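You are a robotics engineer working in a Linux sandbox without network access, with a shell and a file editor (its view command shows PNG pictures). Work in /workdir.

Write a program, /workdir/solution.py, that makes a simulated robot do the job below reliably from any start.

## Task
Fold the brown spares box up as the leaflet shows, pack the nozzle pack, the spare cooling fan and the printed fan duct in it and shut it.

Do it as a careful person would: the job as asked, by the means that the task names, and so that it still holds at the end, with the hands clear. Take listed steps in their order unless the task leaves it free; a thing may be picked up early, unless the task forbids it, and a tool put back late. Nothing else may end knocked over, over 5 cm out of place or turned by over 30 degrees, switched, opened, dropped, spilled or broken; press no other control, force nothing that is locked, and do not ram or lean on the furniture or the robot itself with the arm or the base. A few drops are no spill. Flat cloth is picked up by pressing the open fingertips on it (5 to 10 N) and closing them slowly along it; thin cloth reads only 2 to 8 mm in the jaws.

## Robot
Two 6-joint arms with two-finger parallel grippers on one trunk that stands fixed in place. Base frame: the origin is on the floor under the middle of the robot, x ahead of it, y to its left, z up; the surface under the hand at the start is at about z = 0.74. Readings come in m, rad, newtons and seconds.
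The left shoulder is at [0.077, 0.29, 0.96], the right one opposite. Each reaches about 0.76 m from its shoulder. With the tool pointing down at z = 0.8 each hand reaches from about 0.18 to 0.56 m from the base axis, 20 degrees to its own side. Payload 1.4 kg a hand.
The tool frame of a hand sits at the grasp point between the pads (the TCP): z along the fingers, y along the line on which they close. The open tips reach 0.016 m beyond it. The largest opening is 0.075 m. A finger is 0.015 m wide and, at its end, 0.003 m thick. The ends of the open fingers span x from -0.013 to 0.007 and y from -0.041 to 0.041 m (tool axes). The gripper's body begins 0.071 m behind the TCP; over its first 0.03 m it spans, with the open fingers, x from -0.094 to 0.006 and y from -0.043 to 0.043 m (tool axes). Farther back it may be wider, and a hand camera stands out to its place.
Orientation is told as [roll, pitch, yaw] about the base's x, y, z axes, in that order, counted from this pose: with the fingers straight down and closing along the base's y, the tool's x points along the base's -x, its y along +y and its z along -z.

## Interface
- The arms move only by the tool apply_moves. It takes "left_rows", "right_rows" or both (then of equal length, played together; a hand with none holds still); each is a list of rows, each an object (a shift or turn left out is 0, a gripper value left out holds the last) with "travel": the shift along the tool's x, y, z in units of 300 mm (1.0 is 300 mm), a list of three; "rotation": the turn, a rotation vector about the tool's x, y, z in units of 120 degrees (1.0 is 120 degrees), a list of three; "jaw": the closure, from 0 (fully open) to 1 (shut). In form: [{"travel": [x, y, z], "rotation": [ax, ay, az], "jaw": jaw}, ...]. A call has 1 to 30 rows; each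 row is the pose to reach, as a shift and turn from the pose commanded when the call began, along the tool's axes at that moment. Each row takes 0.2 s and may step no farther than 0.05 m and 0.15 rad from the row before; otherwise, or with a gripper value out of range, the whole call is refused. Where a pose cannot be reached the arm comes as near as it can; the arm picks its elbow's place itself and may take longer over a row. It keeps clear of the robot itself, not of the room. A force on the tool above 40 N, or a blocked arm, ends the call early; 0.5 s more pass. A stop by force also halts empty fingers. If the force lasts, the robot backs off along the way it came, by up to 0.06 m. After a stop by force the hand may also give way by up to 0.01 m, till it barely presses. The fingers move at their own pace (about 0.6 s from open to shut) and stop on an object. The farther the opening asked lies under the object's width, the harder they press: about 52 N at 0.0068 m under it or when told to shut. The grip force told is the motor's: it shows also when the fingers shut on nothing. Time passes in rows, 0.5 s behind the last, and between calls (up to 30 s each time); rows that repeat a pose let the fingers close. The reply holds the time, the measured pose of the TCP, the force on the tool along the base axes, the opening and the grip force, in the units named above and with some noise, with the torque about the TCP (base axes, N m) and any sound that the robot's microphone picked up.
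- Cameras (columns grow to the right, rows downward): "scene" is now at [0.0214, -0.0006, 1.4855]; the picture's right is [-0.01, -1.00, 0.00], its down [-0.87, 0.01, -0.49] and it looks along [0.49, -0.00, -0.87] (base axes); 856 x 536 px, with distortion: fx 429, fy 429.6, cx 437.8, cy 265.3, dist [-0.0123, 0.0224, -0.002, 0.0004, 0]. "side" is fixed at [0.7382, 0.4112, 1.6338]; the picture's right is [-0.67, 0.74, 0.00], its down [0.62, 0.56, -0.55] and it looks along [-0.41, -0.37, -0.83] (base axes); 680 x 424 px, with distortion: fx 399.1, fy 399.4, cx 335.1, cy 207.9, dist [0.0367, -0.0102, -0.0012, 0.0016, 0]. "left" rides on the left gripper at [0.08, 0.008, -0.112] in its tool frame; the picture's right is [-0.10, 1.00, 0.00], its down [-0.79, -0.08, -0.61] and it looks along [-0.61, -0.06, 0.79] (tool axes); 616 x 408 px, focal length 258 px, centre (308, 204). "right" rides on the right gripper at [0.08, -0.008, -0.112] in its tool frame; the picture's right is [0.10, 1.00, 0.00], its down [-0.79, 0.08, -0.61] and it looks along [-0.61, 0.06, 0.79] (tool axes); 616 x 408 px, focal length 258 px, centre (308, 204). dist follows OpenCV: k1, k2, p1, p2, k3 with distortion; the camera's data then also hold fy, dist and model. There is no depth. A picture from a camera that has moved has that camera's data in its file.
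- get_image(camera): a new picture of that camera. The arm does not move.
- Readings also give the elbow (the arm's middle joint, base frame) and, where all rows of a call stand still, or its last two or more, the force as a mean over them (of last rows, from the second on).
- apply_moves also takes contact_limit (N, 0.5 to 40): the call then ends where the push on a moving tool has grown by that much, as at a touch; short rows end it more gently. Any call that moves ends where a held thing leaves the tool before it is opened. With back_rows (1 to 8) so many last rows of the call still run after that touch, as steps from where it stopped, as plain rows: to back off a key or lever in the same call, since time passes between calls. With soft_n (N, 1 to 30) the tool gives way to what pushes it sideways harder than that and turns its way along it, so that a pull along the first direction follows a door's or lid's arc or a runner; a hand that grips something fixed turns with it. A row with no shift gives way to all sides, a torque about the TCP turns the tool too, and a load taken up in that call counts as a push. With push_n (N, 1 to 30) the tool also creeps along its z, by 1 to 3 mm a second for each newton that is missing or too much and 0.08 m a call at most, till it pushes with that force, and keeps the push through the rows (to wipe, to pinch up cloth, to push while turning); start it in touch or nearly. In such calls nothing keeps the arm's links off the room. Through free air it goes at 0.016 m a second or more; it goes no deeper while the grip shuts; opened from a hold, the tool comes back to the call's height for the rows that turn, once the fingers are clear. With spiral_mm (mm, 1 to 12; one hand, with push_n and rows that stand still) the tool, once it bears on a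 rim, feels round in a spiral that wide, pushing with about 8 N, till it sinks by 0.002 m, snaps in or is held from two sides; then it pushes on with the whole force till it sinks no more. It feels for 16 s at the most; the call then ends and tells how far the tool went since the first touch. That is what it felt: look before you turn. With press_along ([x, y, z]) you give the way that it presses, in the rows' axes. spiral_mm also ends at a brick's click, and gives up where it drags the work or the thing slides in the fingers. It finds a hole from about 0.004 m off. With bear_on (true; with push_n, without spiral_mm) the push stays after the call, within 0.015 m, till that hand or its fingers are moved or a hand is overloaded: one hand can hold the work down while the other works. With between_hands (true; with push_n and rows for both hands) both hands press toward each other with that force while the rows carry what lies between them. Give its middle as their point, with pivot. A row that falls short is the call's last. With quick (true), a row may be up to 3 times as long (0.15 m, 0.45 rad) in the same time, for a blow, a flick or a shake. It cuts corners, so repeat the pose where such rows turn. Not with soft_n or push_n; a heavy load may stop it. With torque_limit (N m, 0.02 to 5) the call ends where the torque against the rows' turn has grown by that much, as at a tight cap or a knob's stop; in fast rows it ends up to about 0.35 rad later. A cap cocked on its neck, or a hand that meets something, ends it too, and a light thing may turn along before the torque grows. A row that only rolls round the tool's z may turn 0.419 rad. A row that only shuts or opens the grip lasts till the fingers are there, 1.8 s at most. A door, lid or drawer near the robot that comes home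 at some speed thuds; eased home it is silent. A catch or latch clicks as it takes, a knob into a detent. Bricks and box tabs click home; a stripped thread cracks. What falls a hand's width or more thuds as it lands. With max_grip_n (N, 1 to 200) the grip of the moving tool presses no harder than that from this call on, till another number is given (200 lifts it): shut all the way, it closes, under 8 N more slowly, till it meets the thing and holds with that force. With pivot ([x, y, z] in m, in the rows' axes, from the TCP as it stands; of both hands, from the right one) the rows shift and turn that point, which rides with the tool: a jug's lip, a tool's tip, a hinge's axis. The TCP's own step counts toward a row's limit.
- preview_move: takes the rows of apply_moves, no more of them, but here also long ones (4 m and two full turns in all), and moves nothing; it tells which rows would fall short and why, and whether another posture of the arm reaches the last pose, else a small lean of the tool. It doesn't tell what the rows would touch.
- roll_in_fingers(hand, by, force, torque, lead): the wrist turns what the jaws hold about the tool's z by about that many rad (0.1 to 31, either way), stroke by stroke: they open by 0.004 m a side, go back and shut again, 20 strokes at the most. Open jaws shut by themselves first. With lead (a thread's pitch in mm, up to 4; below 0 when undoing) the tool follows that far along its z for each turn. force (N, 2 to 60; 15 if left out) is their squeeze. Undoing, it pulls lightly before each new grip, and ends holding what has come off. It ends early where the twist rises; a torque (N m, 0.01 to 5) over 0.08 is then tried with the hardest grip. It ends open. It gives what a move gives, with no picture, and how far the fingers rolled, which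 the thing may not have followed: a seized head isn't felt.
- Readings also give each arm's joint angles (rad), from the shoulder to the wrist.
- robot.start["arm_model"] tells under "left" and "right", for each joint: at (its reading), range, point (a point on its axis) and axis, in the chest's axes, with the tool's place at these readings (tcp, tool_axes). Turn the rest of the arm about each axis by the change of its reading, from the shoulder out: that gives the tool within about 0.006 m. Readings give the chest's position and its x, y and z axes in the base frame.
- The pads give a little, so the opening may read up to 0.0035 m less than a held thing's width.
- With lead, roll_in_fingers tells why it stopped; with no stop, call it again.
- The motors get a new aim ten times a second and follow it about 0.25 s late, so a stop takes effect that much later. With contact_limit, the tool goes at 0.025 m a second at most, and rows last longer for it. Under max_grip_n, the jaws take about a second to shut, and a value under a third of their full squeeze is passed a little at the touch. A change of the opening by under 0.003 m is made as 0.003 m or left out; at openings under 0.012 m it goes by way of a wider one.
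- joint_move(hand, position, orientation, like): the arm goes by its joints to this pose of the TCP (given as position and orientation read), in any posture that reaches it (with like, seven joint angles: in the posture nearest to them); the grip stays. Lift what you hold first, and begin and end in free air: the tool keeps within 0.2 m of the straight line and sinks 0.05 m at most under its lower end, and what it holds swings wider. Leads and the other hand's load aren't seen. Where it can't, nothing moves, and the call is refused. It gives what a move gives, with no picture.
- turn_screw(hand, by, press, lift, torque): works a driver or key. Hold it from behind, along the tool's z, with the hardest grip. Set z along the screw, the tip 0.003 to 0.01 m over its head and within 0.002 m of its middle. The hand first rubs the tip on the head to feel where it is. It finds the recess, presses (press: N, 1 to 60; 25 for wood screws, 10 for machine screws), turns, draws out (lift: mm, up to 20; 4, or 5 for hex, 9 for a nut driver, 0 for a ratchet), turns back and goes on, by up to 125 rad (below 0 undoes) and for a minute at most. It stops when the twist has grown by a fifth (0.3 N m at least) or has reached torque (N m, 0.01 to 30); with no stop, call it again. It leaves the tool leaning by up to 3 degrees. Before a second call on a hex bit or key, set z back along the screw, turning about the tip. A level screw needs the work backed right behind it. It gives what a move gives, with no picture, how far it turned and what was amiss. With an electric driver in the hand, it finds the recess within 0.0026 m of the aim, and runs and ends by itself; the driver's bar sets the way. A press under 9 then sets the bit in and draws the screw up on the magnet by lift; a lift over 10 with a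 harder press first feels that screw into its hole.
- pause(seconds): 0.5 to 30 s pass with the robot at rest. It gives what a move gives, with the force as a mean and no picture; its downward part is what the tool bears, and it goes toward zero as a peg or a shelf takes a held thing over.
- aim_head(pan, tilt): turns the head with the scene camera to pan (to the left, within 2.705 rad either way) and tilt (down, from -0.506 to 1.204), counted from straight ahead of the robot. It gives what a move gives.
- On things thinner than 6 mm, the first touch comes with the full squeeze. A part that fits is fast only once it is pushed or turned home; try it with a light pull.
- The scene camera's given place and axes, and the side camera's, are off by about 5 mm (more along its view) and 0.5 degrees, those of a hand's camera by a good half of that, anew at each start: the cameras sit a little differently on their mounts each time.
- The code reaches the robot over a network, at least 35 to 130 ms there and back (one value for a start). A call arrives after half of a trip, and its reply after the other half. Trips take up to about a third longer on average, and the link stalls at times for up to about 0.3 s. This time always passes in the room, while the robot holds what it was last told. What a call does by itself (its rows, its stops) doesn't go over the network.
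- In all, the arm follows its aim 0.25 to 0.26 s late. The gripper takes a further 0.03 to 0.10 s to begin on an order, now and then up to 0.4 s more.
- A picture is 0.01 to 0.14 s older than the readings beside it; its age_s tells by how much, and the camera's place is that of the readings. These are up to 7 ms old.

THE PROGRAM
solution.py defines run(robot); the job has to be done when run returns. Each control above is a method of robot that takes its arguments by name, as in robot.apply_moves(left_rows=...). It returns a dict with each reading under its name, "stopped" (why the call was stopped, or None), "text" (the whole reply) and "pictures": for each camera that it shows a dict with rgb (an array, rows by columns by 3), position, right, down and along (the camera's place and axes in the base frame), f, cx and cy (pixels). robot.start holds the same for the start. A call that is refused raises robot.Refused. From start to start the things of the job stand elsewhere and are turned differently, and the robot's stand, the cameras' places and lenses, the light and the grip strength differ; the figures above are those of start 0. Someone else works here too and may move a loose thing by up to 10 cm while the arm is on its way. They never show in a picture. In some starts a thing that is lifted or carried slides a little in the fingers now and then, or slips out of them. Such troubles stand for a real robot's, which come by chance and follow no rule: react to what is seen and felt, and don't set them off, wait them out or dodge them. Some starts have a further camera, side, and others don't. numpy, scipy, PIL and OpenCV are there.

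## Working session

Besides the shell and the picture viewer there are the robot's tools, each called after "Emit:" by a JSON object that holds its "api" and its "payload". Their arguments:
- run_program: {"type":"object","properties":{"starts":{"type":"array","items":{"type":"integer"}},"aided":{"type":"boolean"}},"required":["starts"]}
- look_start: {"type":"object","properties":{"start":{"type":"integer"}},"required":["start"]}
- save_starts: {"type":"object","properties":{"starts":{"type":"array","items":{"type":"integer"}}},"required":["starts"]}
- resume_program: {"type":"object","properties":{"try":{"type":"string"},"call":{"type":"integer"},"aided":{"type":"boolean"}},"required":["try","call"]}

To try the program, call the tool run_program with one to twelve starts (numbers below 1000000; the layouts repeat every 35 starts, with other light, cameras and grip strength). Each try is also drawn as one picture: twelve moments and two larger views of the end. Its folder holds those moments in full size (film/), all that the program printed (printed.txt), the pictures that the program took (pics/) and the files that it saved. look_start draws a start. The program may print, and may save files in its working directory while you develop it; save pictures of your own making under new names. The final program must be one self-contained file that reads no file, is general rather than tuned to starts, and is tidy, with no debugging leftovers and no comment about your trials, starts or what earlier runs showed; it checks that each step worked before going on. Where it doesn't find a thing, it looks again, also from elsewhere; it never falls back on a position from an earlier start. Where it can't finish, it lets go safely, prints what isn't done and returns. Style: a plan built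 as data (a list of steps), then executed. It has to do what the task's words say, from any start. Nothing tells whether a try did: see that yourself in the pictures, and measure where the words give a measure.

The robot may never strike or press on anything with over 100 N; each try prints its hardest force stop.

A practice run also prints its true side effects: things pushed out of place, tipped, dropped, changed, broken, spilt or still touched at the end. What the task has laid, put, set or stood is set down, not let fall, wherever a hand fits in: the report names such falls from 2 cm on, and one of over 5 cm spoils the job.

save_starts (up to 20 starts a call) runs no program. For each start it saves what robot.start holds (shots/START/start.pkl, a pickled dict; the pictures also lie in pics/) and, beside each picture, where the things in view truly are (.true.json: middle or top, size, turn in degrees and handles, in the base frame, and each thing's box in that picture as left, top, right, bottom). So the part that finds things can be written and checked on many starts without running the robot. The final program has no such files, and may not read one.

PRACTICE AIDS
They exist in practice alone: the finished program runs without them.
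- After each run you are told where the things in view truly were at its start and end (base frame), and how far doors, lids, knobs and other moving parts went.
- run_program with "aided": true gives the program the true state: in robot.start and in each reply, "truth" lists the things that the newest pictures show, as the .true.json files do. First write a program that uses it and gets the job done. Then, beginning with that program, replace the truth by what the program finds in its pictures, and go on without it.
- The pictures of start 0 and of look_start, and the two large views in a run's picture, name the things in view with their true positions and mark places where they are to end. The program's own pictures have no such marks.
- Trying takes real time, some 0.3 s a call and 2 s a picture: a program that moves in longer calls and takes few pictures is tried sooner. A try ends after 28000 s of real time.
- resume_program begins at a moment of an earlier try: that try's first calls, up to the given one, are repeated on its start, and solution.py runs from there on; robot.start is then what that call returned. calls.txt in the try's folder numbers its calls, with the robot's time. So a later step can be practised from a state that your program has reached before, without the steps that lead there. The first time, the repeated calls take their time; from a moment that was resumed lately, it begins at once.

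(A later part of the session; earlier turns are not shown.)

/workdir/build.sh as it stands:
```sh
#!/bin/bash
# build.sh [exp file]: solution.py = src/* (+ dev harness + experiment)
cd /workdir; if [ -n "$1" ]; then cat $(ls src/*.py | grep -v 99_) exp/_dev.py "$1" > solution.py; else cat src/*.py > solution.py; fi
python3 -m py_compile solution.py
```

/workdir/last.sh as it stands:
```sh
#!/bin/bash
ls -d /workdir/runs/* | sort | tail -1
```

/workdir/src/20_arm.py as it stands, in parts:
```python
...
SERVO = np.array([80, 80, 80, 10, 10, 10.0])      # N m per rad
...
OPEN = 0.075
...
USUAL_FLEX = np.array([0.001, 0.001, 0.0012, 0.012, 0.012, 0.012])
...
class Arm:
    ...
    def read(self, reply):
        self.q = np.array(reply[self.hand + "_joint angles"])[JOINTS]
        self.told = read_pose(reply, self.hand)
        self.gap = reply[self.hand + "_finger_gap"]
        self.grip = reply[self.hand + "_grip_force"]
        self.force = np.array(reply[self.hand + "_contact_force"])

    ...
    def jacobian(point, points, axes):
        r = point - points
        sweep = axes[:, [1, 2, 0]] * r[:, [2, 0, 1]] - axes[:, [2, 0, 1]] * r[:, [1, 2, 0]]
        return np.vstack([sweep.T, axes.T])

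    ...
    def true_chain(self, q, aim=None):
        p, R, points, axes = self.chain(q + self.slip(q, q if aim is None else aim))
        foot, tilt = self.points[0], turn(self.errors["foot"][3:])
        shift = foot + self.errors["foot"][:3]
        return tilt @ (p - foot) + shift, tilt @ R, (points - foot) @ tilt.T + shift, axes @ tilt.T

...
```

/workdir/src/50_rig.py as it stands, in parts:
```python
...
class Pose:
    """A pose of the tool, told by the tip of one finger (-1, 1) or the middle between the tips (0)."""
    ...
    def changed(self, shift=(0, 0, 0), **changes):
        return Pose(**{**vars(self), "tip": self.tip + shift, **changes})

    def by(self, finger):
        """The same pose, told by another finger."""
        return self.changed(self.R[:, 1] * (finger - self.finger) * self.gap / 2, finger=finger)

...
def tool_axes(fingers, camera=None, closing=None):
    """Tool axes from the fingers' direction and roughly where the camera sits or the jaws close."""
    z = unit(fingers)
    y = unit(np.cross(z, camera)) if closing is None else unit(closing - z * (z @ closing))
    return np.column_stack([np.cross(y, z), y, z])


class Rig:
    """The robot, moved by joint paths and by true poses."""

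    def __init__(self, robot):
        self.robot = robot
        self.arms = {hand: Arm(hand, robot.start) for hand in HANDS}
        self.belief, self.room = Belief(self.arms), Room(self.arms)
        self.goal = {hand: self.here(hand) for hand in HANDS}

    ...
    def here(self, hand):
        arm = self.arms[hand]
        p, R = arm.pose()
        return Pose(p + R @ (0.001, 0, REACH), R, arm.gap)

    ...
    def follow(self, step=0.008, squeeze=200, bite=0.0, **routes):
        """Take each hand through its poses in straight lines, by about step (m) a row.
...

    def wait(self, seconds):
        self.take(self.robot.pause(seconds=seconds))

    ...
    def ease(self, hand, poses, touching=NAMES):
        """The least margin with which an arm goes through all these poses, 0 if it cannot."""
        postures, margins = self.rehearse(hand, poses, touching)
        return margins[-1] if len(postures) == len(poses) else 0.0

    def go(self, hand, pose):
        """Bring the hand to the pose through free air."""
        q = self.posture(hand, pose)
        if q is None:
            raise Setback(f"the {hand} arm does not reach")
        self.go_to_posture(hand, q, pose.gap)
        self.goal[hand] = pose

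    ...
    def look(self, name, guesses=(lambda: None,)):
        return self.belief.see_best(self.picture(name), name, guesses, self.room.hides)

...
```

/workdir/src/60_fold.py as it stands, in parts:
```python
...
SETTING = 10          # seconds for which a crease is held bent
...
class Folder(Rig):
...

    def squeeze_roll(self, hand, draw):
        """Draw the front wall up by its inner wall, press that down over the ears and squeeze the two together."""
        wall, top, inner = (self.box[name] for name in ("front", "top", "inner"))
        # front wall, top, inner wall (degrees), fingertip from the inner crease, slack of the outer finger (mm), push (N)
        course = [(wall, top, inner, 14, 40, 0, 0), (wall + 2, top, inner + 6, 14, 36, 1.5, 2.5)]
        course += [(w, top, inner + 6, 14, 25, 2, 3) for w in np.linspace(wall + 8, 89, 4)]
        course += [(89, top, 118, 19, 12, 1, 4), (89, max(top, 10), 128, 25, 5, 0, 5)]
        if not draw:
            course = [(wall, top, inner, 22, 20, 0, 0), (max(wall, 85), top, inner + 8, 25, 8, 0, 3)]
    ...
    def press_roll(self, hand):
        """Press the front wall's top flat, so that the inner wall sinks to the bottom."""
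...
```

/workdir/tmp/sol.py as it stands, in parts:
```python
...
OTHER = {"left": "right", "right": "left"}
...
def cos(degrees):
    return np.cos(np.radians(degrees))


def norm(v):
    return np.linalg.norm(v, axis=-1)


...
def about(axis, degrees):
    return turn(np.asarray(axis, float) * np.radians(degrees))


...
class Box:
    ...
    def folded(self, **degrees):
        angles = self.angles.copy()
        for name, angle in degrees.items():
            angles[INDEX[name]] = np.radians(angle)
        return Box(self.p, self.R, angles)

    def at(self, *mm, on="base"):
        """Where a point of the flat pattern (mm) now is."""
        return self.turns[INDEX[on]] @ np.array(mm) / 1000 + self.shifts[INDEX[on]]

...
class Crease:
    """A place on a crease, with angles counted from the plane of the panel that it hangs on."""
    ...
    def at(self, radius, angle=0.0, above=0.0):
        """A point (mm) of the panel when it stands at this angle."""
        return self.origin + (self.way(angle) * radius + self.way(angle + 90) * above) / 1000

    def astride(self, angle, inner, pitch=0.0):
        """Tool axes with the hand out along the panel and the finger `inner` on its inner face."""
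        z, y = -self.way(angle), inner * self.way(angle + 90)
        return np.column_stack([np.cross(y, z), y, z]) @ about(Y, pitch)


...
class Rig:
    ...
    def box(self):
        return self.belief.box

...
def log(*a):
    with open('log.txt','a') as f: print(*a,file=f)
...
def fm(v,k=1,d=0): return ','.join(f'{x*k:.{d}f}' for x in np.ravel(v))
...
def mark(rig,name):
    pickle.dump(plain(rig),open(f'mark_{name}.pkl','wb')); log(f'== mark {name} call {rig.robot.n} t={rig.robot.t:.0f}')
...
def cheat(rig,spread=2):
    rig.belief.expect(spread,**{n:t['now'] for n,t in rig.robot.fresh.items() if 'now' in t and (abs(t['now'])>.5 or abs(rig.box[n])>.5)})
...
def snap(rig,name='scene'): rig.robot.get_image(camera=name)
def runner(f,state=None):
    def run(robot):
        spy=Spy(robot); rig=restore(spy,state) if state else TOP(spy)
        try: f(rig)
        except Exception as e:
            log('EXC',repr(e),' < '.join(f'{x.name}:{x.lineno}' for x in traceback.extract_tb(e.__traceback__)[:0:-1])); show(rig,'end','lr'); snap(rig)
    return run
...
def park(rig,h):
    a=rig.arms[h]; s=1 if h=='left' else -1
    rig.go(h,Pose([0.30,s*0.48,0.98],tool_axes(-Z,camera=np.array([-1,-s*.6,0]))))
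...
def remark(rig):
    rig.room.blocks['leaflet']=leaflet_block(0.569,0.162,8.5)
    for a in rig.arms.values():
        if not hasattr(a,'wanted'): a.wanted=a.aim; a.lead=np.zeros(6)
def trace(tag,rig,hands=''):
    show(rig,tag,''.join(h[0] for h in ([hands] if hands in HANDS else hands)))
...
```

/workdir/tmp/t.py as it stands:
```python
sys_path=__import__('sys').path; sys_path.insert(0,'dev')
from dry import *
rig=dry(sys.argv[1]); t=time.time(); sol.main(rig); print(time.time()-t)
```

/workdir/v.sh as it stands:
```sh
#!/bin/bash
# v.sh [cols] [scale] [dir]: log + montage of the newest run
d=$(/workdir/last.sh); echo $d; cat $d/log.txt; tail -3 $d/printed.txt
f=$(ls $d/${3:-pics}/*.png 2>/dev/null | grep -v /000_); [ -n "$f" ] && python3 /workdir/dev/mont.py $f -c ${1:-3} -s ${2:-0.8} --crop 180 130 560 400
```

View /workdir/tmp/a.png

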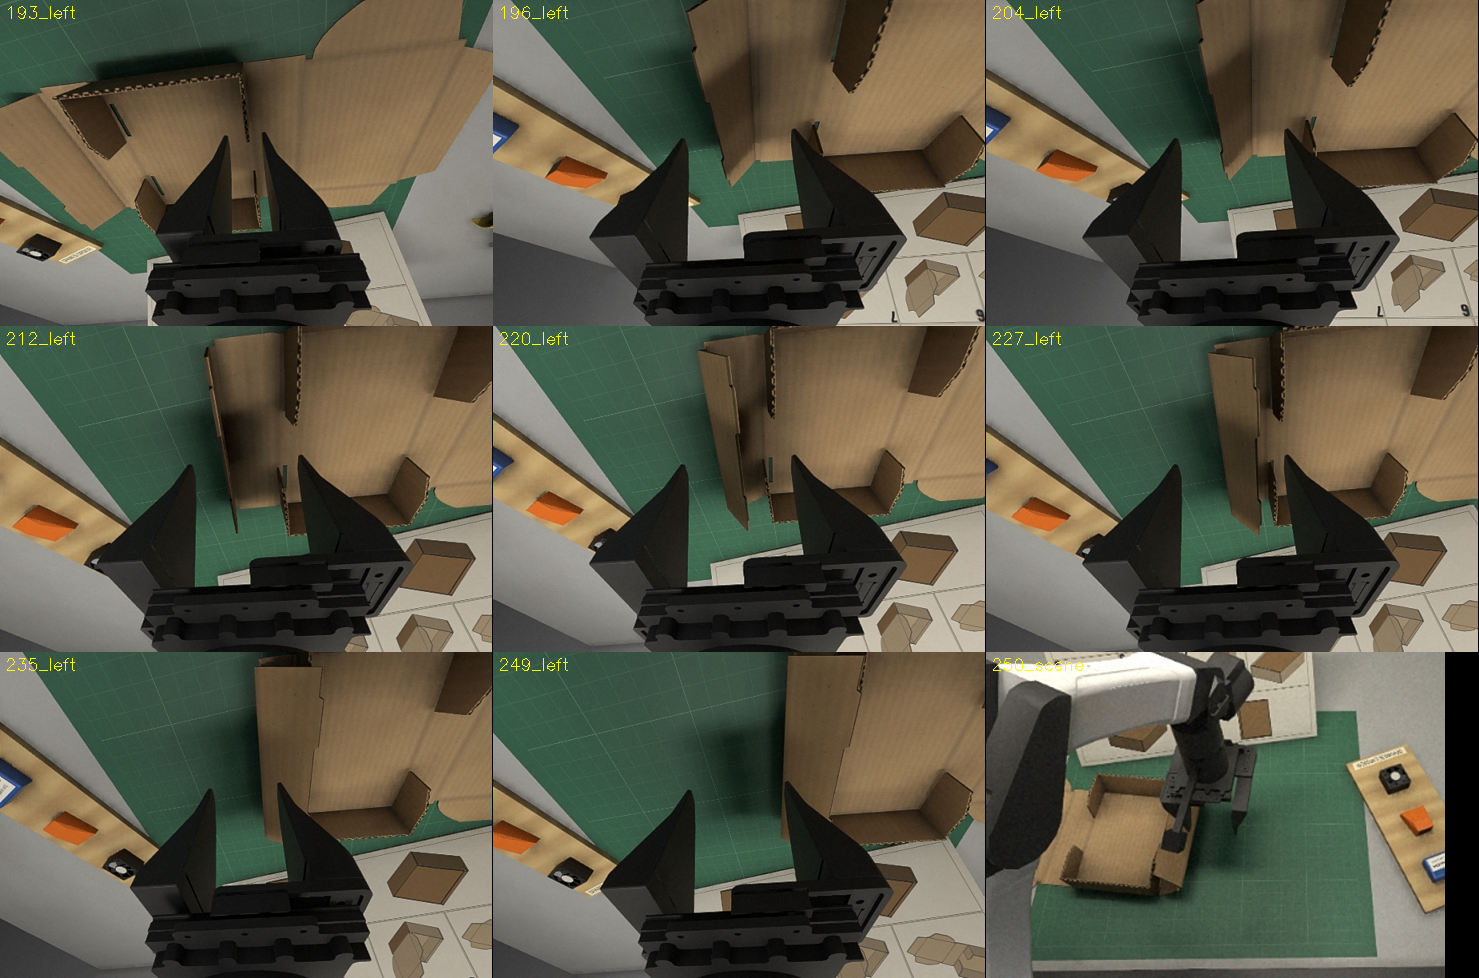

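```bash
cd /workdir
cat src/00_head.py src/10_box.py src/20_arm.py src/45_room.py exp/_dev.py
```

```text
"""Fold the spares box as its leaflet shows, pack the three spares in it and shut it."""
from functools import partial
from itertools import product

import cv2
import numpy as np
from scipy.spatial.transform import Rotation

HANDS = ("left", "right")
OTHER = {"left": "right", "right": "left"}
TABLE = 0.74
X, Y, Z = np.eye(3)


class Setback(Exception):
    """A step did not work out; the message says what is amiss."""


class Slipped(Setback):
    """What the fingers held has left them."""


# ---------------------------------------------------------------- geometry

def sin(degrees):
    return np.sin(np.radians(degrees))


def cos(degrees):
    return np.cos(np.radians(degrees))


def norm(v):
    return np.linalg.norm(v, axis=-1)


def unit(v):
    v = np.asarray(v, float)
    return v / np.maximum(norm(v), 1e-12)[..., None]


def skew(a):
    return np.array([[0, -a[2], a[1]], [a[2], 0, -a[0]], [-a[1], a[0], 0.0]])


def turn(vector):
    """Rotation matrix of a rotation vector (rad)."""
    angle = np.sqrt(np.dot(vector, vector))
    if angle < 1e-9:
        return np.eye(3)
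    k = skew(np.asarray(vector) / angle)
    return np.eye(3) + np.sin(angle) * k + (1 - np.cos(angle)) * k @ k


def about(axis, degrees):
    return turn(np.asarray(axis, float) * np.radians(degrees))


def rotvec(R):
    v = np.array([R[2, 1] - R[1, 2], R[0, 2] - R[2, 0], R[1, 0] - R[0, 1]]) / 2
    s, c = np.sqrt(v @ v), (R[0, 0] + R[1, 1] + R[2, 2] - 1) / 2
    if c < -0.99:
        return Rotation.from_matrix(R).as_rotvec()
    return v * (np.arctan2(s, c) / s if s > 1e-9 else 1.0)


def squared_up(columns):
    u, _, v = np.linalg.svd(np.array(columns, float).T)
    return u @ v


def read_pose(reply, hand):
    turned = Rotation.from_euler("xyz", reply[hand + "_orientation"]).as_matrix()
    return np.array(reply[hand + "_position"], float), turned @ np.diag([-1.0, 1.0, -1.0])


# ---------------------------------------------------------------- the box's cutting pattern
# Box frame: origin in the middle of the bottom, x along its length, y toward the lid, z up.

CARD = 0.0028


def mirrored(points):
    return [(-x, y) for x, y in reversed(points)]


def whole(half):
    return half + mirrored(half)


SIDE = [(86.5, -65.7), (135.7, -65.7), (135.7, 65.7), (86.5, 65.7)]
FRONT_EAR = [(90, -125), (124.2, -125), (134, -105.7), (134, -65.7), (90, -65.7)]
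BACK_EAR = [(90, 65.7), (134, 65.7), (134, 103.3), (123.7, 122), (90, 122)]
WING = [(82, 124.5), (91, 127), (100.4, 134.6), (110.8, 147.6), (122.5, 168), (122.5, 224), (82, 239)]

# name: panel it hangs on, middle of its crease, direction away from the crease, outline (mm, lying flat)
PANELS = {
    "base": (None, (0, 0), (0, 0), whole([(86.5, -69.1), (86.5, 69.2)])),
    "sideL": ("base", (-86.5, 0), (-1, 0), mirrored(SIDE)),
    "sideR": ("base", (86.5, 0), (1, 0), SIDE),
    "fearL": ("sideL", (-112, -65.7), (0, -1), mirrored(FRONT_EAR)),
    "fearR": ("sideR", (112, -65.7), (0, -1), FRONT_EAR),
    "bearL": ("sideL", (-112, 65.7), (0, 1), mirrored(BACK_EAR)),
    "bearR": ("sideR", (112, 65.7), (0, 1), BACK_EAR),
    "front": ("base", (0, -69.1), (0, -1), whole([(86.5, -118), (86.5, -69.1)])),
    "top": ("front", (0, -118), (0, -1), whole([(84, -124.7), (84, -118)])),
    "inner": ("top", (0, -124.7), (0, -1), whole([(81, -171.5), (84, -124.7)])),
    "back": ("base", (0, 69.2), (0, 1), whole([(86.5, 69.2), (86.5, 118.1)])),
    "lid": ("back", (0, 118.1), (0, 1), whole([(82.4, 118.1), (82.4, 246.2)])),
    "wingL": ("lid", (-82, 182), (-1, 0), mirrored(WING)),
    "wingR": ("lid", (82, 182), (1, 0), WING),
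    "flap": ("lid", (0, 246.2), (0, 1), whole([(77, 246.2), (65.5, 286)])),
}
NAMES = list(PANELS)
INDEX = {name: i for i, name in enumerate(NAMES)}
PARENT = [INDEX.get(p[0], -1) for p in PANELS.values()]
PIVOT = np.array([(*p[1], 0) for p in PANELS.values()]) / 1000
AWAY = np.array([(*p[2], 0) for p in PANELS.values()], float)
AXIS = np.cross(AWAY, Z)
OUTLINE = [np.array(p[3]) / 1000 for p in PANELS.values()]


def carried():
    """carried()[i, j]: folding crease i moves panel j."""
    table = np.eye(len(NAMES), dtype=bool)
    for j in range(1, len(NAMES)):
        table[:, j] |= table[:, PARENT[j]]
    return table


def moved_by(name):
    return [other for other, moved in zip(NAMES, CARRIES[INDEX[name]]) if moved]


def half_planes(outline):
    along = np.roll(outline, -1, 0) - outline
    normals = unit(np.stack([along[:, 1], -along[:, 0]], 1))
    return normals, (normals * outline).sum(1)


CARRIES = carried()
BOUNDS = [half_planes(o) for o in OUTLINE]


def edge_samples(step=0.004):
    """Points along all panel edges: panel number, place, outward normal."""
    rows = []
    for i, outline in enumerate(OUTLINE):
        for a, b, normal in zip(outline, np.roll(outline, -1, 0), BOUNDS[i][0]):
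            count = max(1, int(norm(b - a) / step))
            for share in (np.arange(count) + 0.5) / count:
                p = a + (b - a) * share
                on_tab = NAMES[i] == "inner" and p[1] < -0.171 and 0.032 < abs(p[0]) < 0.065
                rows.append((i, *(p + normal * 0.0025 * on_tab), 0, *normal, 0))
    rows = np.array(rows)
    return rows[:, 0].astype(int), rows[:, 1:4], rows[:, 4:7]


EDGE_PANEL, EDGE_POINT, EDGE_NORMAL = edge_samples()


class Box:
    """The box at one pose with one set of crease angles (rad)."""

    def __init__(self, p, R, angles):
        self.p, self.R, self.angles = np.array(p, float), R, np.array(angles, float)
        turns, shifts = [R], [self.p]
        for i in range(1, len(NAMES)):
            fold = turn(AXIS[i] * angles[i])
            turns.append(turns[PARENT[i]] @ fold)
            shifts.append(turns[PARENT[i]] @ (PIVOT[i] - fold @ PIVOT[i]) + shifts[PARENT[i]])
        self.turns, self.shifts = np.array(turns), np.array(shifts)

    def __getitem__(self, name):
        return np.degrees(self.angles[INDEX[name]])

    @property
    def yaw(self):
        return np.degrees(np.arctan2(self.R[1, 0], self.R[0, 0]))

    def folded(self, **degrees):
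        angles = self.angles.copy()
        for name, angle in degrees.items():
            angles[INDEX[name]] = np.radians(angle)
        return Box(self.p, self.R, angles)

    def at(self, *mm, on="base"):
        """Where a point of the flat pattern (mm) now is."""
        return self.turns[INDEX[on]] @ np.array(mm) / 1000 + self.shifts[INDEX[on]]

    def corners(self, name):
        return OUTLINE[INDEX[name]] @ self.turns[INDEX[name], :, :2].T + self.shifts[INDEX[name]]

    def flat(self):
        """Names of the panels that lie on the table."""
        return [name for i, name in enumerate(NAMES) if (abs(self.angles[CARRIES[:, i]]) < 0.1).all()]

    def cast(self, eye, points, skip=None):
        """First panel on the rays from eye through points, and how far along (1 is at the point)."""
        nearest, panel = np.full(len(points), np.inf), np.full(len(points), -1)
        for i, (normals, limits) in enumerate(BOUNDS):
            origin, rays = (eye - self.shifts[i]) @ self.turns[i], (points - eye) @ self.turns[i]
            share = (np.sign(origin[2]) * CARD / 2 - origin[2]) / np.where(abs(rays[:, 2]) < 1e-9, 1e-9, rays[:, 2])
            hit = (share > 0) & (share < nearest)
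            hit &= ((origin[:2] + share[:, None] * rays[:, :2]) @ normals.T < limits).all(1)
            if skip is not None:
                hit &= skip != i
            nearest[hit], panel[hit] = share[hit], i
        return panel, nearest

    def distance(self, points, skip=()):
        """Distance of each point from the card."""
        least = np.full(points.shape[:-1], np.inf)
        for i, (normals, limits) in enumerate(BOUNDS):
            if NAMES[i] not in skip:
                local = (points - self.shifts[i]) @ self.turns[i]
                beside = norm(np.maximum(local[..., :2] @ normals.T - limits, 0))
                least = np.minimum(least, np.hypot(beside, np.maximum(abs(local[..., 2]) - CARD / 2, 0)))
        return least


class Crease:
    """A place on a crease, with angles counted from the plane of the panel that it hangs on."""

    def __init__(self, box, name, along=0.0):
        i = INDEX[name]
        parent = box.turns[PARENT[i]]
        self.axis, self.out, self.up = parent @ AXIS[i], parent @ AWAY[i], parent[:, 2]
        self.origin = box.turns[i] @ (PIVOT[i] + abs(AXIS[i]) * along / 1000) + box.shifts[i]

    def way(self, angle):
        return self.out * cos(angle) + self.up * sin(angle)

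    def at(self, radius, angle=0.0, above=0.0):
        """A point (mm) of the panel when it stands at this angle."""
        return self.origin + (self.way(angle) * radius + self.way(angle + 90) * above) / 1000

    def astride(self, angle, inner, pitch=0.0):
        """Tool axes with the hand out along the panel and the finger `inner` on its inner face."""
        z, y = -self.way(angle), inner * self.way(angle + 90)
        return np.column_stack([np.cross(y, z), y, z]) @ about(Y, pitch)


# ---------------------------------------------------------------- arms

JOINTS = [0, 1, 3, 4, 5, 6]                       # of the seven told, the third is fixed
SERVO = np.array([80, 80, 80, 10, 10, 10.0])      # N m per rad
REACH = 0.016                                     # fingertips beyond the TCP
OPEN = 0.075

# What is estimated of an arm, with its spread at the outset.
ERRORS = {
    "zero": np.radians([1.5, 1.5, 1.5, 2, 2, 2]),                 # joint zeros
    "foot": np.array([0.007, 0.007, 0.005, 0.01, 0.01, 0.01]),    # place of the arm's foot
    "mount": np.array([0.003, 0.003, 0.003, 0.006, 0.006, 0.006]),  # hand camera
    "flex": np.array([1e-6, 0.0007, 0.0015, 0.004, 0.006, 1e-6]),   # rad per N m between motor and link
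    "play": np.array([0.002, 0.0015, 0.0015, 0.003, 0.004, 0.004]),  # the rest, valid near one posture
}
USUAL_FLEX = np.array([0.001, 0.001, 0.0012, 0.012, 0.012, 0.012])
FRICTION = np.array([0.0032, 0.0062, 0.0055, 0.004, 0.0038, 0.0038])    # rad by which a joint trails
BACKLASH = np.array([0.003, 0, 0, 0, 0.001, 0.0005])


class Arm:
    """Kinematics of one arm, as read and as it truly is."""

    def __init__(self, hand, start):
        model, chest = start["arm_model"][hand], np.array(start["chest position"], float)
        self.hand = hand
        self.rest = np.array(model["at"])[JOINTS]
        self.limits = np.array(model["range"])[JOINTS].T
        self.points = np.array(model["point"])[JOINTS] + chest
        self.axes = unit(np.array(model["axis"])[JOINTS])
        self.tcp, self.tool = np.array(model["tcp"]) + chest, squared_up(model["tool_axes"])
        self.skews = np.array([skew(a) for a in self.axes])
        self.errors = {name: np.zeros(6) for name in ERRORS}
        p, R = read_pose(start, hand)
        camera = Camera(start["pictures"][hand])
        self.eye, self.eye_axes = R.T @ (camera.p - p), R.T @ camera.R
        self.read(start)
        self.aim_here()
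        self.adrift = False          # a stop leaves the commanded pose known only roughly

    def read(self, reply):
        self.q = np.array(reply[self.hand + "_joint angles"])[JOINTS]
        self.told = read_pose(reply, self.hand)
        self.gap = reply[self.hand + "_finger_gap"]
        self.grip = reply[self.hand + "_grip_force"]
        self.force = np.array(reply[self.hand + "_contact_force"])

    def aim_here(self):
        self.wanted, self.lead = self.q.copy(), np.zeros(6)
        self.aim, self.aim_pose = self.q.copy(), self.told

    def rows(self, path):
        """Rows that take the joints along the path, each aimed ahead by what its friction holds back."""
        (origin, axes), rows = self.aim_pose, []
        for q, gap in path:
            self.lead = np.clip(self.lead + 2.5 * (q - self.wanted), -FRICTION, FRICTION)
            self.wanted, self.aim = q, np.clip(q + self.lead, self.limits[0] + 0.005, self.limits[1] - 0.005)
            p, R = self.aim_pose = self.chain(self.aim)[:2]
            rows.append({"travel": (axes.T @ (p - origin) / 0.3).tolist(),
                         "rotation": (rotvec(axes.T @ R) / np.radians(120)).tolist(),
                         "jaw": float(np.clip(1 - gap / OPEN, 0, 1))})
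        return rows

    def facing(self, bearing):
        """An easy posture with the arm turned this way (rad)."""
        here = np.arctan2(*np.cross(self.axes[1], Z)[1::-1])
        first = self.rest[0] + (bearing - here) * np.sign(self.axes[0, 2])
        return np.array([first, 0.4, 1.4, 1.3, 1.57, 0.0])

    def chain(self, q):
        """TCP, tool axes, joint points and joint axes by the model alone."""
        d = (q - self.rest)[:, None, None]
        steps = np.eye(3) + np.sin(d) * self.skews + (1 - np.cos(d)) * self.skews @ self.skews
        R, t, points, axes = np.eye(3), np.zeros(3), np.empty((6, 3)), np.empty((6, 3))
        for i in range(6):
            points[i], axes[i] = R @ self.points[i] + t, R @ self.axes[i]
            R = R @ steps[i]
            t = points[i] - R @ self.points[i]
        return R @ self.tcp + t, R @ self.tool, points, axes

    @staticmethod
    def jacobian(point, points, axes):
        r = point - points
        sweep = axes[:, [1, 2, 0]] * r[:, [2, 0, 1]] - axes[:, [2, 0, 1]] * r[:, [1, 2, 0]]
        return np.vstack([sweep.T, axes.T])

    def weight(self, q):
        """Torque of the arm's own weight on each joint."""
        _, R, at, axes = self.chain(q)
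        places = np.array([at[0], (at[1] + at[2]) / 2, (at[2] + at[3]) / 2, (at[3] + at[4]) / 2, at[5],
                           at[5] + 0.04 * R[:, 2]])
        weights = 9.81 * np.array([0, 1.47, 0.98, 0.47, 0.4, 0.6])
        borne = np.cumsum(weights[::-1])[::-1, None]
        lever = np.cumsum((places * weights[:, None])[::-1], 0)[::-1] - borne * at
        return axes[:, 1] * lever[:, 0] - axes[:, 0] * lever[:, 1]

    def load(self, q, aim):
        return self.weight(q) - SERVO * (aim - q)

    def slip(self, q, aim):
        """How far the links stand from their motors."""
        e = self.errors
        slack = BACKLASH * np.tanh((aim - q) / 0.002)
        return e["zero"] + e["play"] + (USUAL_FLEX + e["flex"]) * self.load(q, aim) - slack

    def true_chain(self, q, aim=None):
        p, R, points, axes = self.chain(q + self.slip(q, q if aim is None else aim))
        foot, tilt = self.points[0], turn(self.errors["foot"][3:])
        shift = foot + self.errors["foot"][:3]
        return tilt @ (p - foot) + shift, tilt @ R, (points - foot) @ tilt.T + shift, axes @ tilt.T

    def pose(self):
        return self.true_chain(self.q, self.aim)[:2]

    def solve(self, p, R, q, margin=0.03):
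        """Readings at which the tool truly has this pose, and what is left to go (m)."""
        foot, tilt = self.points[0], turn(self.errors["foot"][3:])
        p, R = tilt.T @ (p - foot - self.errors["foot"][:3]) + foot, tilt.T @ R
        for _ in range(2):
            slip, last = self.slip(q, q), np.inf
            for _ in range(30):
                here, axes_here, points, axes = self.chain(q + slip)
                error = np.r_[p - here, 0.2 * rotvec(R @ axes_here.T)]
                left = norm(error)
                if left < 5e-5 or abs(last - left) < 1e-5:
                    break
                J = self.jacobian(here, points, axes) * np.array([1, 1, 1, 0.2, 0.2, 0.2])[:, None]
                step = np.linalg.solve(J.T @ J + 5e-5 * np.eye(6), J.T @ error)
                step *= min(1, 0.4 / abs(step).max())
                q, last = np.clip(q + step, self.limits[0] + margin, self.limits[1] - margin), left
            if left > 0.01:
                break
        return q, left

    def straining(self, q, point, force, torque):
        """How far beyond q to aim so that the tool exerts this force at point, and this torque."""
        _, _, points, axes = self.true_chain(q)
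        return self.jacobian(point, points, axes).T @ np.r_[force, torque] * (1 / SERVO + USUAL_FLEX)


# ---------------------------------------------------------------- keeping clear

def hand_balls():
    """Balls that fill the hand: centre with the jaws shut, side that it opens to, radius."""
    rows = []
    for depth in (0.0015, 0.007, 0.013, 0.020, 0.027, 0.035, 0.044, 0.054, 0.064, 0.074):
        r = np.interp(depth, (0, 0.026, 0.046, 0.066), (0.003, 0.007, 0.015, 0.024)) / 2
        for x in np.linspace(0.007 - r, r - 0.005 - 0.93 * depth, 2 + int(depth / 0.016)):
            rows += [(x, side * r, REACH - depth, side, r) for side in (-1, 1)]
    rows += [(x, y, -0.087, 0, 0.017) for x in (-0.079, -0.056, -0.032, -0.009) for y in (-0.03, 0, 0.03)]
    rows += [(-0.044, 0, -0.115, 0, 0.033), (-0.044, 0, -0.15, 0, 0.033)]
    rows += [(0.08, 0, -0.112, 0, 0.022), (0.045, 0, -0.122, 0, 0.012), (0.015, 0, -0.122, 0, 0.012)]
    rows = np.array(rows)
    return rows[:, :3], rows[:, 3], rows[:, 4]


HAND_BALLS, HAND_SIDES, HAND_RADII = hand_balls()
RADII = np.r_[HAND_RADII, 0.036, 0.036, np.full(9, 0.045)]
FINGER_BALLS = np.r_[HAND_SIDES != 0, np.zeros(11, bool)]


def balls(arm, q, gap):
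    """Centres of the balls that fill hand and arm."""
    p, R, at, axes = arm.true_chain(q)
    hand = (HAND_BALLS + np.outer(HAND_SIDES, Y) * gap / 2) @ R.T + p
    return np.vstack([hand, at[4], at[4] + 0.025 * axes[4], np.linspace(at[3], at[2], 6),
                      np.linspace(at[2], at[1], 5)[1:4]])


def block_distance(points, middle, axes, half):
    beyond = abs((points - middle) @ axes) - half
    return norm(np.maximum(beyond, 0)) + np.minimum(beyond.max(-1), 0)


PLATFORM = np.array([-0.06, 0, 0.86]), np.eye(3), np.array([0.2, 0.42, 0.03])
LEAFLET_SIZE, LEAFLET_LEAN = np.array([0.006, 0.42, 0.297]), 30


def leaflet_block(x, y, yaw):
    """The leaflet, from the middle of its foot."""
    axes = about(Z, yaw) @ about(Y, LEAFLET_LEAN)
    return np.array([x, y, TABLE]) + axes[:, 2] * LEAFLET_SIZE[2] / 2, axes, LEAFLET_SIZE / 2


class Room:
    """What the arms have to keep clear of."""

    def __init__(self, arms):
        self.arms, self.blocks = arms, {"platform": PLATFORM}
        self.dice = np.random.default_rng(0)

    def clearance(self, hand, q, gap, box=None, other=None):
        """Least room round the arm; without a box, the fingers may touch the table."""
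        points = balls(self.arms[hand], q, gap)
        room = points[:, 2] - TABLE + (FINGER_BALLS if box is None else 0)
        for block in self.blocks.values():
            room = np.minimum(room, block_distance(points, *block))
        if box is not None:
            room = np.minimum(room, box.distance(points))
        if other is not None:
            room = np.minimum(room, (norm(points[:, None] - other) - RADII).min(1) - 0.015)
        return (room - RADII).min()

    def route(self, hand, first, last, gap, box, other, margin=0.025):
        """Postures that lead from first to last through free air."""
        arm = self.arms[hand]
        ends = [self.clearance(hand, q, gap, box, other) - 0.002 for q in (first, last)]

        def free(a, b):
            for share in self.dice.permutation(np.linspace(0, 1, int(abs(b - a).max() / 0.03) + 2)):
                q = a + (b - a) * share
                wanted = min(margin, *(room + 0.03 * abs(q - end).max() for room, end in zip(ends, (first, last))))
                if self.clearance(hand, q, gap, box, other) < wanted:
                    return False
            return True

        def raised(q, lift):
            p, R = arm.true_chain(q)[:2]
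            return arm.solve(p + lift, R, q)[0]

        if free(first, last):
            return [last]
        for attempt in range(60):
            lifts = Z * (0.04 + 0.02 * min(attempt, 6)) + self.dice.normal(size=(2, 3)) * 0.05 * (attempt > 4)
            a, b = raised(first, lifts[0]), raised(last, lifts[1])
            middle = raised((a + b) / 2, Z * 0.05 + self.dice.normal(size=3) * 0.06) if attempt > 15 else (a + b) / 2
            if free(first, a) and free(b, last) and free(a, middle) and free(middle, b):
                return [a, middle, b, last]
        raise Setback(f"the {hand} arm finds no free way")

    def hides(self, eye, points):
        """Which points an arm hides from the eye."""
        hidden = np.zeros(len(points), bool)
        length = norm(points - eye)
        rays = (points - eye) / length[:, None]
        for arm in self.arms.values():
            centres = balls(arm, arm.q, arm.gap) - eye
            ahead = rays @ centres.T
            inside = norm(centres) ** 2 - ahead ** 2 < (1.2 * RADII + 0.004) ** 2
            hidden |= (inside & (ahead > RADII) & (ahead < length[:, None]) & (norm(centres) > 1.6 * RADII)
                       & (norm(centres) > 0.045)).any(1)
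        return hidden




# ================================================================ DEV HARNESS
import os, pickle, time, traceback
TRUTH={'left side':'sideL','right side':'sideR','left front ear':'fearL','right front ear':'fearR','left back ear':'bearL','right back ear':'bearR','front wall':'front','wall top':'top','inner wall':'inner','back wall':'back','lid':'lid','left lid wing':'wingL','right lid wing':'wingR','lid flap':'flap','':'box','nozzle pack':'pack','spare cooling fan':'fan','printed fan duct':'duct'}
def log(*a):
    with open('log.txt','a') as f: print(*a,file=f)
SHOWN={}
def fm(v,k=1,d=0): return ','.join(f'{x*k:.{d}f}' for x in np.ravel(v))
class Spy:
    def __init__(s,robot):
        s.r=robot; s.start=robot.start; s.Refused=robot.Refused; s.n=0; s.truth={}; s.fresh={}; s.note(robot.start); s.t=0; s.hook=None
    def note(s,r):
        s.t=r.get('t',0) or getattr(s,'t',0); s.reply=r
        if 'truth' in r:
            s.fresh={}
            for t in r['truth']:
                n=TRUTH.get(t['name'].replace('brown spares box','').strip())
                if n: s.truth[n]=s.fresh[n]=t
        return r
    def __getattr__(s,name):
        def call(**k):
            s.n+=1; r=s.note(getattr(s.r,name)(**k))
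            ex=[l for l in r.get('text','').split('\n') if l and not l.startswith(('left_','right_','t:','chest','head','left joints','right joints'))]
            if ex and name!='get_image': log('    >>',s.n,' '.join(ex)[:200])
            return r
        return call
def plain(rig):
    B=rig.belief
    return dict(n=rig.robot.n,box=(B.box.p,B.box.R,B.box.angles),scene=B.scene,P=B.P,seen=B.seen_at,blocks=rig.room.blocks,truth=rig.robot.truth,
        arms={h:dict(vars(a)) for h,a in rig.arms.items()},goal={h:dict(vars(g)) for h,g in rig.goal.items()},extra=getattr(rig,'extra',{}))
def mark(rig,name):
    pickle.dump(plain(rig),open(f'mark_{name}.pkl','wb')); log(f'== mark {name} call {rig.robot.n} t={rig.robot.t:.0f}')
def restore(robot,path):
    import glob
    run,name=path.split(':'); d=pickle.load(open(glob.glob(f'/workdir/runs/{run}_*')[0]+f'/mark_{name}.pkl','rb'))
    rig=TOP.__new__(TOP); rig.robot=robot; robot.n=d['n']; robot.truth={**d['truth'],**robot.truth}; rig.arms={}; rig.goal={}
    for h in HANDS:
        a=Arm.__new__(Arm); a.adrift=False; vars(a).update(d['arms'][h]); rig.arms[h]=a
        rig.goal[h]=Pose(**{k:v for k,v in d['goal'][h].items() if k!='point'})
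    B=rig.belief=Belief(rig.arms); B.box=Box(*d['box']); B.scene=d['scene']; B.P=d['P']; B.seen_at=d['seen']
    rig.room=Room(rig.arms); rig.room.blocks=d['blocks']; rig.extra=d['extra']
    return rig
def show(rig,tag='',hands=''):
    s=rig.robot; b=rig.box; o=f'{s.n:3d} {tag}'
    for h in hands:
        h={'l':'left','r':'right'}[h]; a=rig.arms[h]; g=rig.goal[h]; me=rig.here(h).by(g.finger)
        o+=f" {h[0]}:{fm(b.R.T@(me.tip-b.p),1e3)} e {fm(b.R.T@(me.tip-g.tip),1e3)} dR {fm(np.degrees(b.R.T@rotvec(me.R@g.R.T)))} F {fm(b.R.T@a.force)} g{a.gap*1e3:.0f}/{a.grip:.0f} |"
    t=s.fresh.get('box')
    if t: o+=f" box {fm(b.R.T@(np.array(t['centre'])-b.p),1e3)} y{t['yaw']-b.yaw:.0f} t{t['tilt']}"
    ch=[(n,t['now']) for n,t in s.fresh.items() if 'now' in t and abs(t['now']-SHOWN.get(n,0))>1.5]; SHOWN.update(ch)
    log(o,' '.join(f"{n}={v:.0f}" for n,v in ch))
def beliefs(rig):
    log('    belief',' '.join(f"{n}={rig.box[n]:.0f}±{rig.belief.spread(n):.0f}" for n in NAMES[1:] if abs(rig.box[n])>.7 or rig.belief.spread(n)>1))
def cheat(rig,spread=2):
    rig.belief.expect(spread,**{n:t['now'] for n,t in rig.robot.fresh.items() if 'now' in t and (abs(t['now'])>.5 or abs(rig.box[n])>.5)})
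def overlay(rig,name,edges,ok):
    im=edges.camera.image.astype(np.uint8)[...,::-1].copy()
    for (u,v),k in zip(edges.uv,ok): cv2.circle(im,(int(u*8),int(v*8)),6,(0,255,0) if k else (0,0,255),-1,cv2.LINE_AA,3)
    os.makedirs('ov',exist_ok=True); cv2.imwrite(f'ov/{rig.robot.n:03d}_{name}.png',im)
def peek(rig,name):
    if name in HANDS: a=rig.box.R.T@(rig.here(name).tip-rig.box.p)
    e,ok=rig.look(name); overlay(rig,name,e,ok)
    d=fm(rig.box.R.T@(rig.here(name).tip-rig.box.p)-a,1e3,1) if name in HANDS else ''
    log(f'    look {rig.robot.n} {name} {ok.sum()}/{len(ok)} {d}')
def snap(rig,name='scene'): rig.robot.get_image(camera=name)
def runner(f,state=None):
    def run(robot):
        spy=Spy(robot); rig=restore(spy,state) if state else TOP(spy)
        try: f(rig)
        except Exception as e:
            log('EXC',repr(e),' < '.join(f'{x.name}:{x.lineno}' for x in traceback.extract_tb(e.__traceback__)[:0:-1])); show(rig,'end','lr'); snap(rig)
    return run
def dev_start(rig):
    """truth-aided start: place the box, calibrate both hands"""
    t=rig.robot.truth['box']; rig.belief.place(*t['centre'][:2],t['yaw'],0.002,0.6)
    rig.room.blocks['leaflet']=(np.array([t['centre'][0]+0.28,t['centre'][1]+.05,TABLE+.13]),np.eye(3),np.array([.08,.22,.135]))
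    for h in HANDS: rig.belief.see_fingers(Camera(rig.robot.start['pictures'][h]),h)
def park(rig,h):
    a=rig.arms[h]; s=1 if h=='left' else -1
    rig.go(h,Pose([0.30,s*0.48,0.98],tool_axes(-Z,camera=np.array([-1,-s*.6,0]))))
def calibrate(rig,h,views):
    for (x,y,z),yaw,tilt in views:
        R=rig.box.R@about(Z,yaw)@about(X,tilt[0])@about(Y,tilt[1])@tool_axes(-Z,camera=-X)
        try: rig.go(h,Pose(rig.box.at(x,y,z),R))
        except Setback as e: log('   skip',e); continue
        peek(rig,h)
def remark(rig):
    rig.room.blocks['leaflet']=leaflet_block(0.569,0.162,8.5)
    for a in rig.arms.values():
        if not hasattr(a,'wanted'): a.wanted=a.aim; a.lead=np.zeros(6)
def trace(tag,rig,hands=''):
    show(rig,tag,''.join(h[0] for h in ([hands] if hands in HANDS else hands)))
_look=Rig.look
def _peek(rig,name,*g):
    if name in HANDS: a=rig.box.R.T@(rig.here(name).tip-rig.box.p)
    e,ok=_look(rig,name,*g); overlay(rig,name,e,ok)
    d=fm(rig.box.R.T@(rig.here(name).tip-rig.box.p)-a,1e3,1) if name in HANDS else ''
    T=rig.robot.fresh
    log(f'    look {rig.robot.n} {name} {ok.sum()}/{len(ok)} {d}',' '.join(f"{n}={rig.box[n]:.0f}/{T[n]['now']:.0f}" for n in NAMES[1:] if n in T and abs(rig.box[n]-T[n]['now'])>3.5))
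    return e,ok
Rig.look=_peek
def peek(rig,name): return rig.look(name)
TOP=Folder
```

```bash
cd /workdir && python3 - <<'E'
s=open('src/50_rig.py').read()
s=s.replace('''    def wait(self, seconds):''','''    def insist(self, hand, pose, most, step=0.005, **grip):
        """Go to the pose against a resistance of up to `most` N; returns how far it is missed."""
        force = self.goal[hand].force
        for _ in range(4):
            self.follow(step, **grip, **{hand: pose.changed(force=force)})
            miss = pose.tip - self.here(hand).by(pose.finger).tip
            if norm(miss) < 0.002 or norm(force) > 0.99 * most:
                break
            force = force + 0.8 * self.arms[hand].stiffness(pose.tip) @ miss
            force *= min(1, most / norm(force))
        return miss

    def wait(self, seconds):''')
open('src/50_rig.py','w').write(s)
s=open('src/20_arm.py').read()
s=s.rstrip()+'''

    def stiffness(self, point):
        """Force per shift at a point of the tool."""
        J = self.jacobian(point, *self.true_chain(self.q)[2:])[:3]
        return np.linalg.inv(J * (1 / SERVO + USUAL_FLEX) @ J.T)


'''
open('src/20_arm.py','w').write(s)
s=open('src/60_fold.py').read()
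i=s.index('    def squeeze_roll')
s=s[:i]+'''    def pin(self, hand, spots, push=15):
        """Hold the box down with shut fingertips on one of these spots (mm) of flat card."""
        def pose(spot, yaw, lean, pitch):
            return Pose(self.box.at(*spot, 1.4), self.box.R @ about(X, -lean) @ about(Z, yaw) @ about(Y, pitch) @ DOWN, 0.0)

        ways = list(product(spots, (0, 180, 45, -45, 135, -135), (15, 0), (0, -15, -30)))
        way = max(ways, key=lambda w: min(self.ease(hand, [pose(*w)], ()), 0.3) + w[3] / 200 + w[2] / 400)
        log('  pin',way,self.ease(hand, [pose(*way)], ()))
        there = pose(*way)
        self.go(hand, there.changed(0.03 * Z))
        self.follow(0.005, **{hand: [there.changed(-0.002 * Z), there.changed(force=-push * Z)]})

    def unpin(self, hand):
        there = self.goal[hand].changed(force=(0, 0, 0))
        self.follow(0.005, **{hand: [there, there.changed(0.04 * Z)]})

    def staple(self, hand):
        """Push the front wall upright with one finger, roll its inner wall down with the other and squeeze them."""
        wall, inner = self.box["front"], self.box["inner"]

        def poses(finger, lean, pitch):
            crease, out = Crease(self.box, "front"), []
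            R = crease.astride(90 - lean, finger, pitch)
            for w in (wall - 12, wall, 65, 77, 89):
                tip = crease.at(55.6, w, -1.4) - 0.015 * crease.way(max(w, 90 - lean))
                out.append(Pose(tip + 0.006 * R[:, 0], R, OPEN, -finger))
            for t, i, reach in ((0, inner, 27), (0, 112, 27), (0, 130, 29), (10, 140, 32)):
                tip = self.box.folded(front=89, top=t, inner=i).at(0, -124.7 - reach, -1.4, on="inner")
                gap = (crease.at(0, 89, -1.4) - tip) @ crease.way(-1) / cos(lean + 1)
                out.append(Pose(tip + 0.006 * R[:, 0], R, gap, finger))
            out.append(Pose(crease.at(18, 90, 3) + 0.006 * R[:, 0], R, 0.009))
            return [out[0].changed(0.06 * Z)] + out

        way = max(product((1, -1), (15, 25, 35), (0, -15, -30)),
                  key=lambda w: min(self.ease(hand, poses(*w)), 0.3) + w[2] / 200 - w[1] / 300)
        log('  staple',way,self.ease(hand, poses(*way)))
        self.go(hand, poses(*way)[0])
        self.look(hand)
        stroke = poses(*way)
        self.follow(**{hand: stroke[:2]})
        for pose in stroke[2:-1]:
            self.insist(hand, pose, 8)
            trace('tuck '+fm(self.box.R.T@self.goal[hand].force,1,1),self,hand)
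        self.unpin(OTHER[hand])
        self.follow(0.003, bite=0.009, **{hand: stroke[-1]})
        trace('squeeze',self,hand)
        self.wait(SETTING)
        trace('held',self,hand)
        free = stroke[-1].by(-way[0]).changed(gap=0.055)
        clear = free.changed(-0.012 * self.box.R[:, 1], gap=0.07)
        self.follow(0.004, **{hand: [free, clear, clear.changed(-0.07 * clear.R[:, 2])]})
        trace('off',self,hand)

'''+s[i:]
open('src/60_fold.py','w').write(s)
s=open('src/50_rig.py').read()
s=s.replace('''class Rig:''','''DOWN = tool_axes(-Z, camera=-X)


class Rig:''')
open('src/50_rig.py','w').write(s)
E
cat > exp/e6.py <<'E'
def main(rig):
    remark(rig); cheat(rig)
    rig.pin('left',[(0,100),(0,150),(-40,150)]); trace('pin',rig,'left')
    rig.staple('right'); cheat(rig); rig.look('right'); snap(rig); park(rig,'right'); mark(rig,'tuck')
    if rig.box['front']>66:
        rig.press_roll('left'); cheat(rig); rig.look('left'); mark(rig,'press')
        rig.squeeze_roll('left',False); cheat(rig); rig.look('left'); snap(rig); mark(rig,'home')
run=runner(main,'039:front')
E
./build.sh exp/e6.py && time python3 tmp/t.py 039:front | cut -c1-200
```

```text
  pin ((0, 100), 0, 15, 0) 0.6600447213020073
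  staple (1, 15, 0) 0.3447642132335696
0.5792100429534912
real	0m0.961s
user	0m1.026s
sys	0m0.066s
```

Emit:
{"api": "resume_program", "payload": {"try": "039_start0", "call": 188, "aided": true}}

```text
start 0: the program ran to its end; ended at 665 s after 35 calls; force stops 0; side effects: none; picture: runs/040_start0/film.png
truly, at the start (base frame, m): brown spares box middle [0.389, 0.134, 0.741], turned -5.0 degrees; nozzle pack middle [0.34, -0.228, 0.758], turned 111.0 degrees; brown spares box inside top [0.389, 0.136, 0.743], turned -5.0 degrees; spare cooling fan middle [0.499, -0.167, 0.759], turned 111.0 degrees; printed fan duct middle [0.42, -0.198, 0.759], turned 111.0 degrees; spares order board middle [0.424, -0.196, 0.744], turned 111.0 degrees; brown spares box left side middle [0.278, 0.144, 0.741], turned to -0.0 degrees (shut 90.0, open 0.0); brown spares box left front ear middle [0.27, 0.049, 0.741], turned to -0.0 degrees (shut 90.0, open 0.0); brown spares box left back ear middle [0.286, 0.237, 0.741], turned to 0.0 degrees (shut 90.0, open 0.0); brown spares box front wall middle [0.381, 0.041, 0.741], turned to -0.0 degrees (shut 90.0, open 0.0); brown spares box back wall middle [0.397, 0.228, 0.741], turned to -0.0 degrees (shut 90.0, open 0.0); brown spares box inner wall middle [0.376, -0.014, 0.741], turned to 0.0 degrees (shut 90.0, open 0.0); brown spares box wall top middle [0.379, 0.013, 0.741], turned to -0.0 degrees (shut 90.0, open 0.0); brown spares box left lid wing middle [0.305, 0.327, 0.741], turned to 0.0 degrees (shut 90.0, open 0.0); brown spares box right side middle [0.5, 0.125, 0.741], turned to -0.0 degrees (shut 90.0, open 0.0); brown spares box lid middle [0.404, 0.316, 0.741], turned to -0.0 degrees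 (shut 90.0, open 0.0)
truly, at the end (base frame, m): brown spares box middle [0.391, 0.19, 0.742], turned -6.0 degrees; nozzle pack middle [0.34, -0.228, 0.758], turned 111.0 degrees; brown spares box inside top [0.392, 0.192, 0.743], turned -6.0 degrees; spare cooling fan middle [0.499, -0.167, 0.759], turned 111.0 degrees; printed fan duct middle [0.42, -0.198, 0.759], turned 111.0 degrees; brown spares box back wall middle [0.401, 0.284, 0.742], turned to -0.0 degrees (shut 90.0, open 0.0); brown spares box left back ear middle [0.337, 0.261, 0.769], turned to 91.0 degrees (shut 90.0, open 0.0); brown spares box right back ear middle [0.458, 0.249, 0.768], turned to 90.8 degrees (shut 90.0, open 0.0); brown spares box lid middle [0.41, 0.372, 0.742], turned to -0.0 degrees (shut 90.0, open 0.0); brown spares box left side middle [0.303, 0.199, 0.766], turned to 83.8 degrees (shut 90.0, open 0.0); brown spares box right side middle [0.479, 0.182, 0.766], turned to 86.0 degrees (shut 90.0, open 0.0); brown spares box left lid wing middle [0.31, 0.385, 0.742], turned to 0.0 degrees (shut 90.0, open 0.0); brown spares box right lid wing middle [0.51, 0.365, 0.742], turned to 0.1 degrees (shut 90.0, open 0.0); brown spares box left front ear middle [0.325, 0.13, 0.769], turned to 88.4 degrees (shut 90.0, open 0.0); brown spares box right front ear middle [0.444, 0.118, 0.768], turned to 88.5 degrees (shut 90.0, open 0.0); brown spares box inner wall middle [0.383, 0.108, 0.799], turned to 93.3 degrees (shut 90.0, open 0.0)
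truly, parts that move: brown spares box left side turns from 90 (shut) to 0 (open) degrees: -0 at the start, -0 to 89.7 on the way, 83.8 at the end; brown spares box left front ear turns from 90 (shut) to 0 (open) degrees: -0 at the start, -0 to 102.1 on the way, 88.4 at the end; brown spares box left back ear turns from 90 (shut) to 0 (open) degrees: 0 at the start, 0 to 91.4 on the way, 91 at the end; brown spares box front wall turns from 90 (shut) to 0 (open) degrees: -0 at the start, -0 to 91.6 on the way, 52.7 at the end; brown spares box back wall turns from 90 (shut) to 0 (open) degrees: -0 at the start, -0.6 to 4.1 on the way, -0 at the end; brown spares box inner wall turns from 90 (shut) to 0 (open) degrees: 0 at the start, 0 to 155 on the way, 93.3 at the end; brown spares box wall top turns from 90 (shut) to 0 (open) degrees: -0 at the start, -6.3 to 9.6 on the way, 0.9 at the end; brown spares box left lid wing turns from 90 (shut) to 0 (open) degrees: 0 at the start, 0 to 0 on the way, 0 at the end
```

```bash
cd /workdir && ./v.sh | cut -c1-220 | tail -80
```

```text
/workdir/runs/040_start0
  pin ((0, 100), 0, 15, 0) 0.6600447213020073
190 pin l:-3,100,1 e -3,-0,-1 dR 0,0,-0 F 0,-0,16 g0/36 | box 2,-0,-0 y-0 t0 bearL=91 bearR=91 sideL=83 sideR=84 fearL=93 fearR=89
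  staple (1, 15, 0) 0.3447642132335696
    look 192 right 291/316 -1.3,-1.0,-1.7 
194 tuck 0.0,0.0,0.0 r:-6,-101,28 e -0,-1,-1 dR 0,0,1 F -2,-2,1 g75/0 | box 2,0,1 y-0 t0 inner=93 front=53
196 tuck -0.1,0.5,0.1 r:-6,-91,36 e 0,-1,1 dR -0,-0,0 F 2,1,-2 g75/0 | box 2,0,1 y-0 t0 front=64
199 tuck -0.2,1.4,-0.3 r:-6,-81,39 e 0,-2,0 dR -0,0,0 F -4,-7,-0 g75/0 | box 2,0,1 y-0 t0 front=76
201 tuck -0.2,2.0,-0.6 r:-5,-72,41 e 1,-1,-0 dR 0,-0,0 F 9,9,-0 g75/0 | box 2,0,-0 y-0 t0 front=90
205 tuck 0.4,-1.9,2.1 r:-7,-36,59 e -1,7,3 dR 0,-0,0 F 4,6,-2 g45/51 | box 2,1,5 y-0 t4 inner=114 back=4 top=-5 front=72 fearL=87 fearR=87
209 tuck 0.9,-3.4,1.1 r:-6,-40,49 e -0,4,1 dR -0,-0,0 F -2,1,-0 g45/51 | box 2,1,1 y-0 t1 back=1 top=-3 sideL=86 sideR=86
213 tuck 1.4,-4.1,-2.5 r:-7,-39,47 e -1,7,9 dR -0,-0,0 F -1,4,6 g45/50 | box 2,1,-0 y-0 t0 inner=116
216 tuck 1.9,-4.4,-6.4 r:-7,-39,42 e -1,12,13 dR 0,-0,-0 F -1,6,10 g43/50 | box 2,1,-0 y-0 t0 inner=123 top=-5 fearL=88 fearR=88 sideL=89 sideR=89
218 squeeze r:-6,-59,37 e 0,7,19 dR 2,-0,-0 F -1,-1,3 g42/46 | box 3,2,1 y-0 t0 inner=125 front=73
219 held r:-5,-59,37 e 1,7,19 dR 2,-1,-0 F -0,-1,2 g42/46 | box 3,2,1 y-0 t0 
220 off r:-8,-100,83 e -2,0,-2 dR -0,0,1 F -0,1,-2 g69/0 | box 4,20,1 y-0 t0 inner=93 top=1 front=53 sideL=84 sideR=86
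    look 221 right 139/348 2.0,-3.3,-1.7 sideL=91/84
== mark tuck call 223 t=665
```

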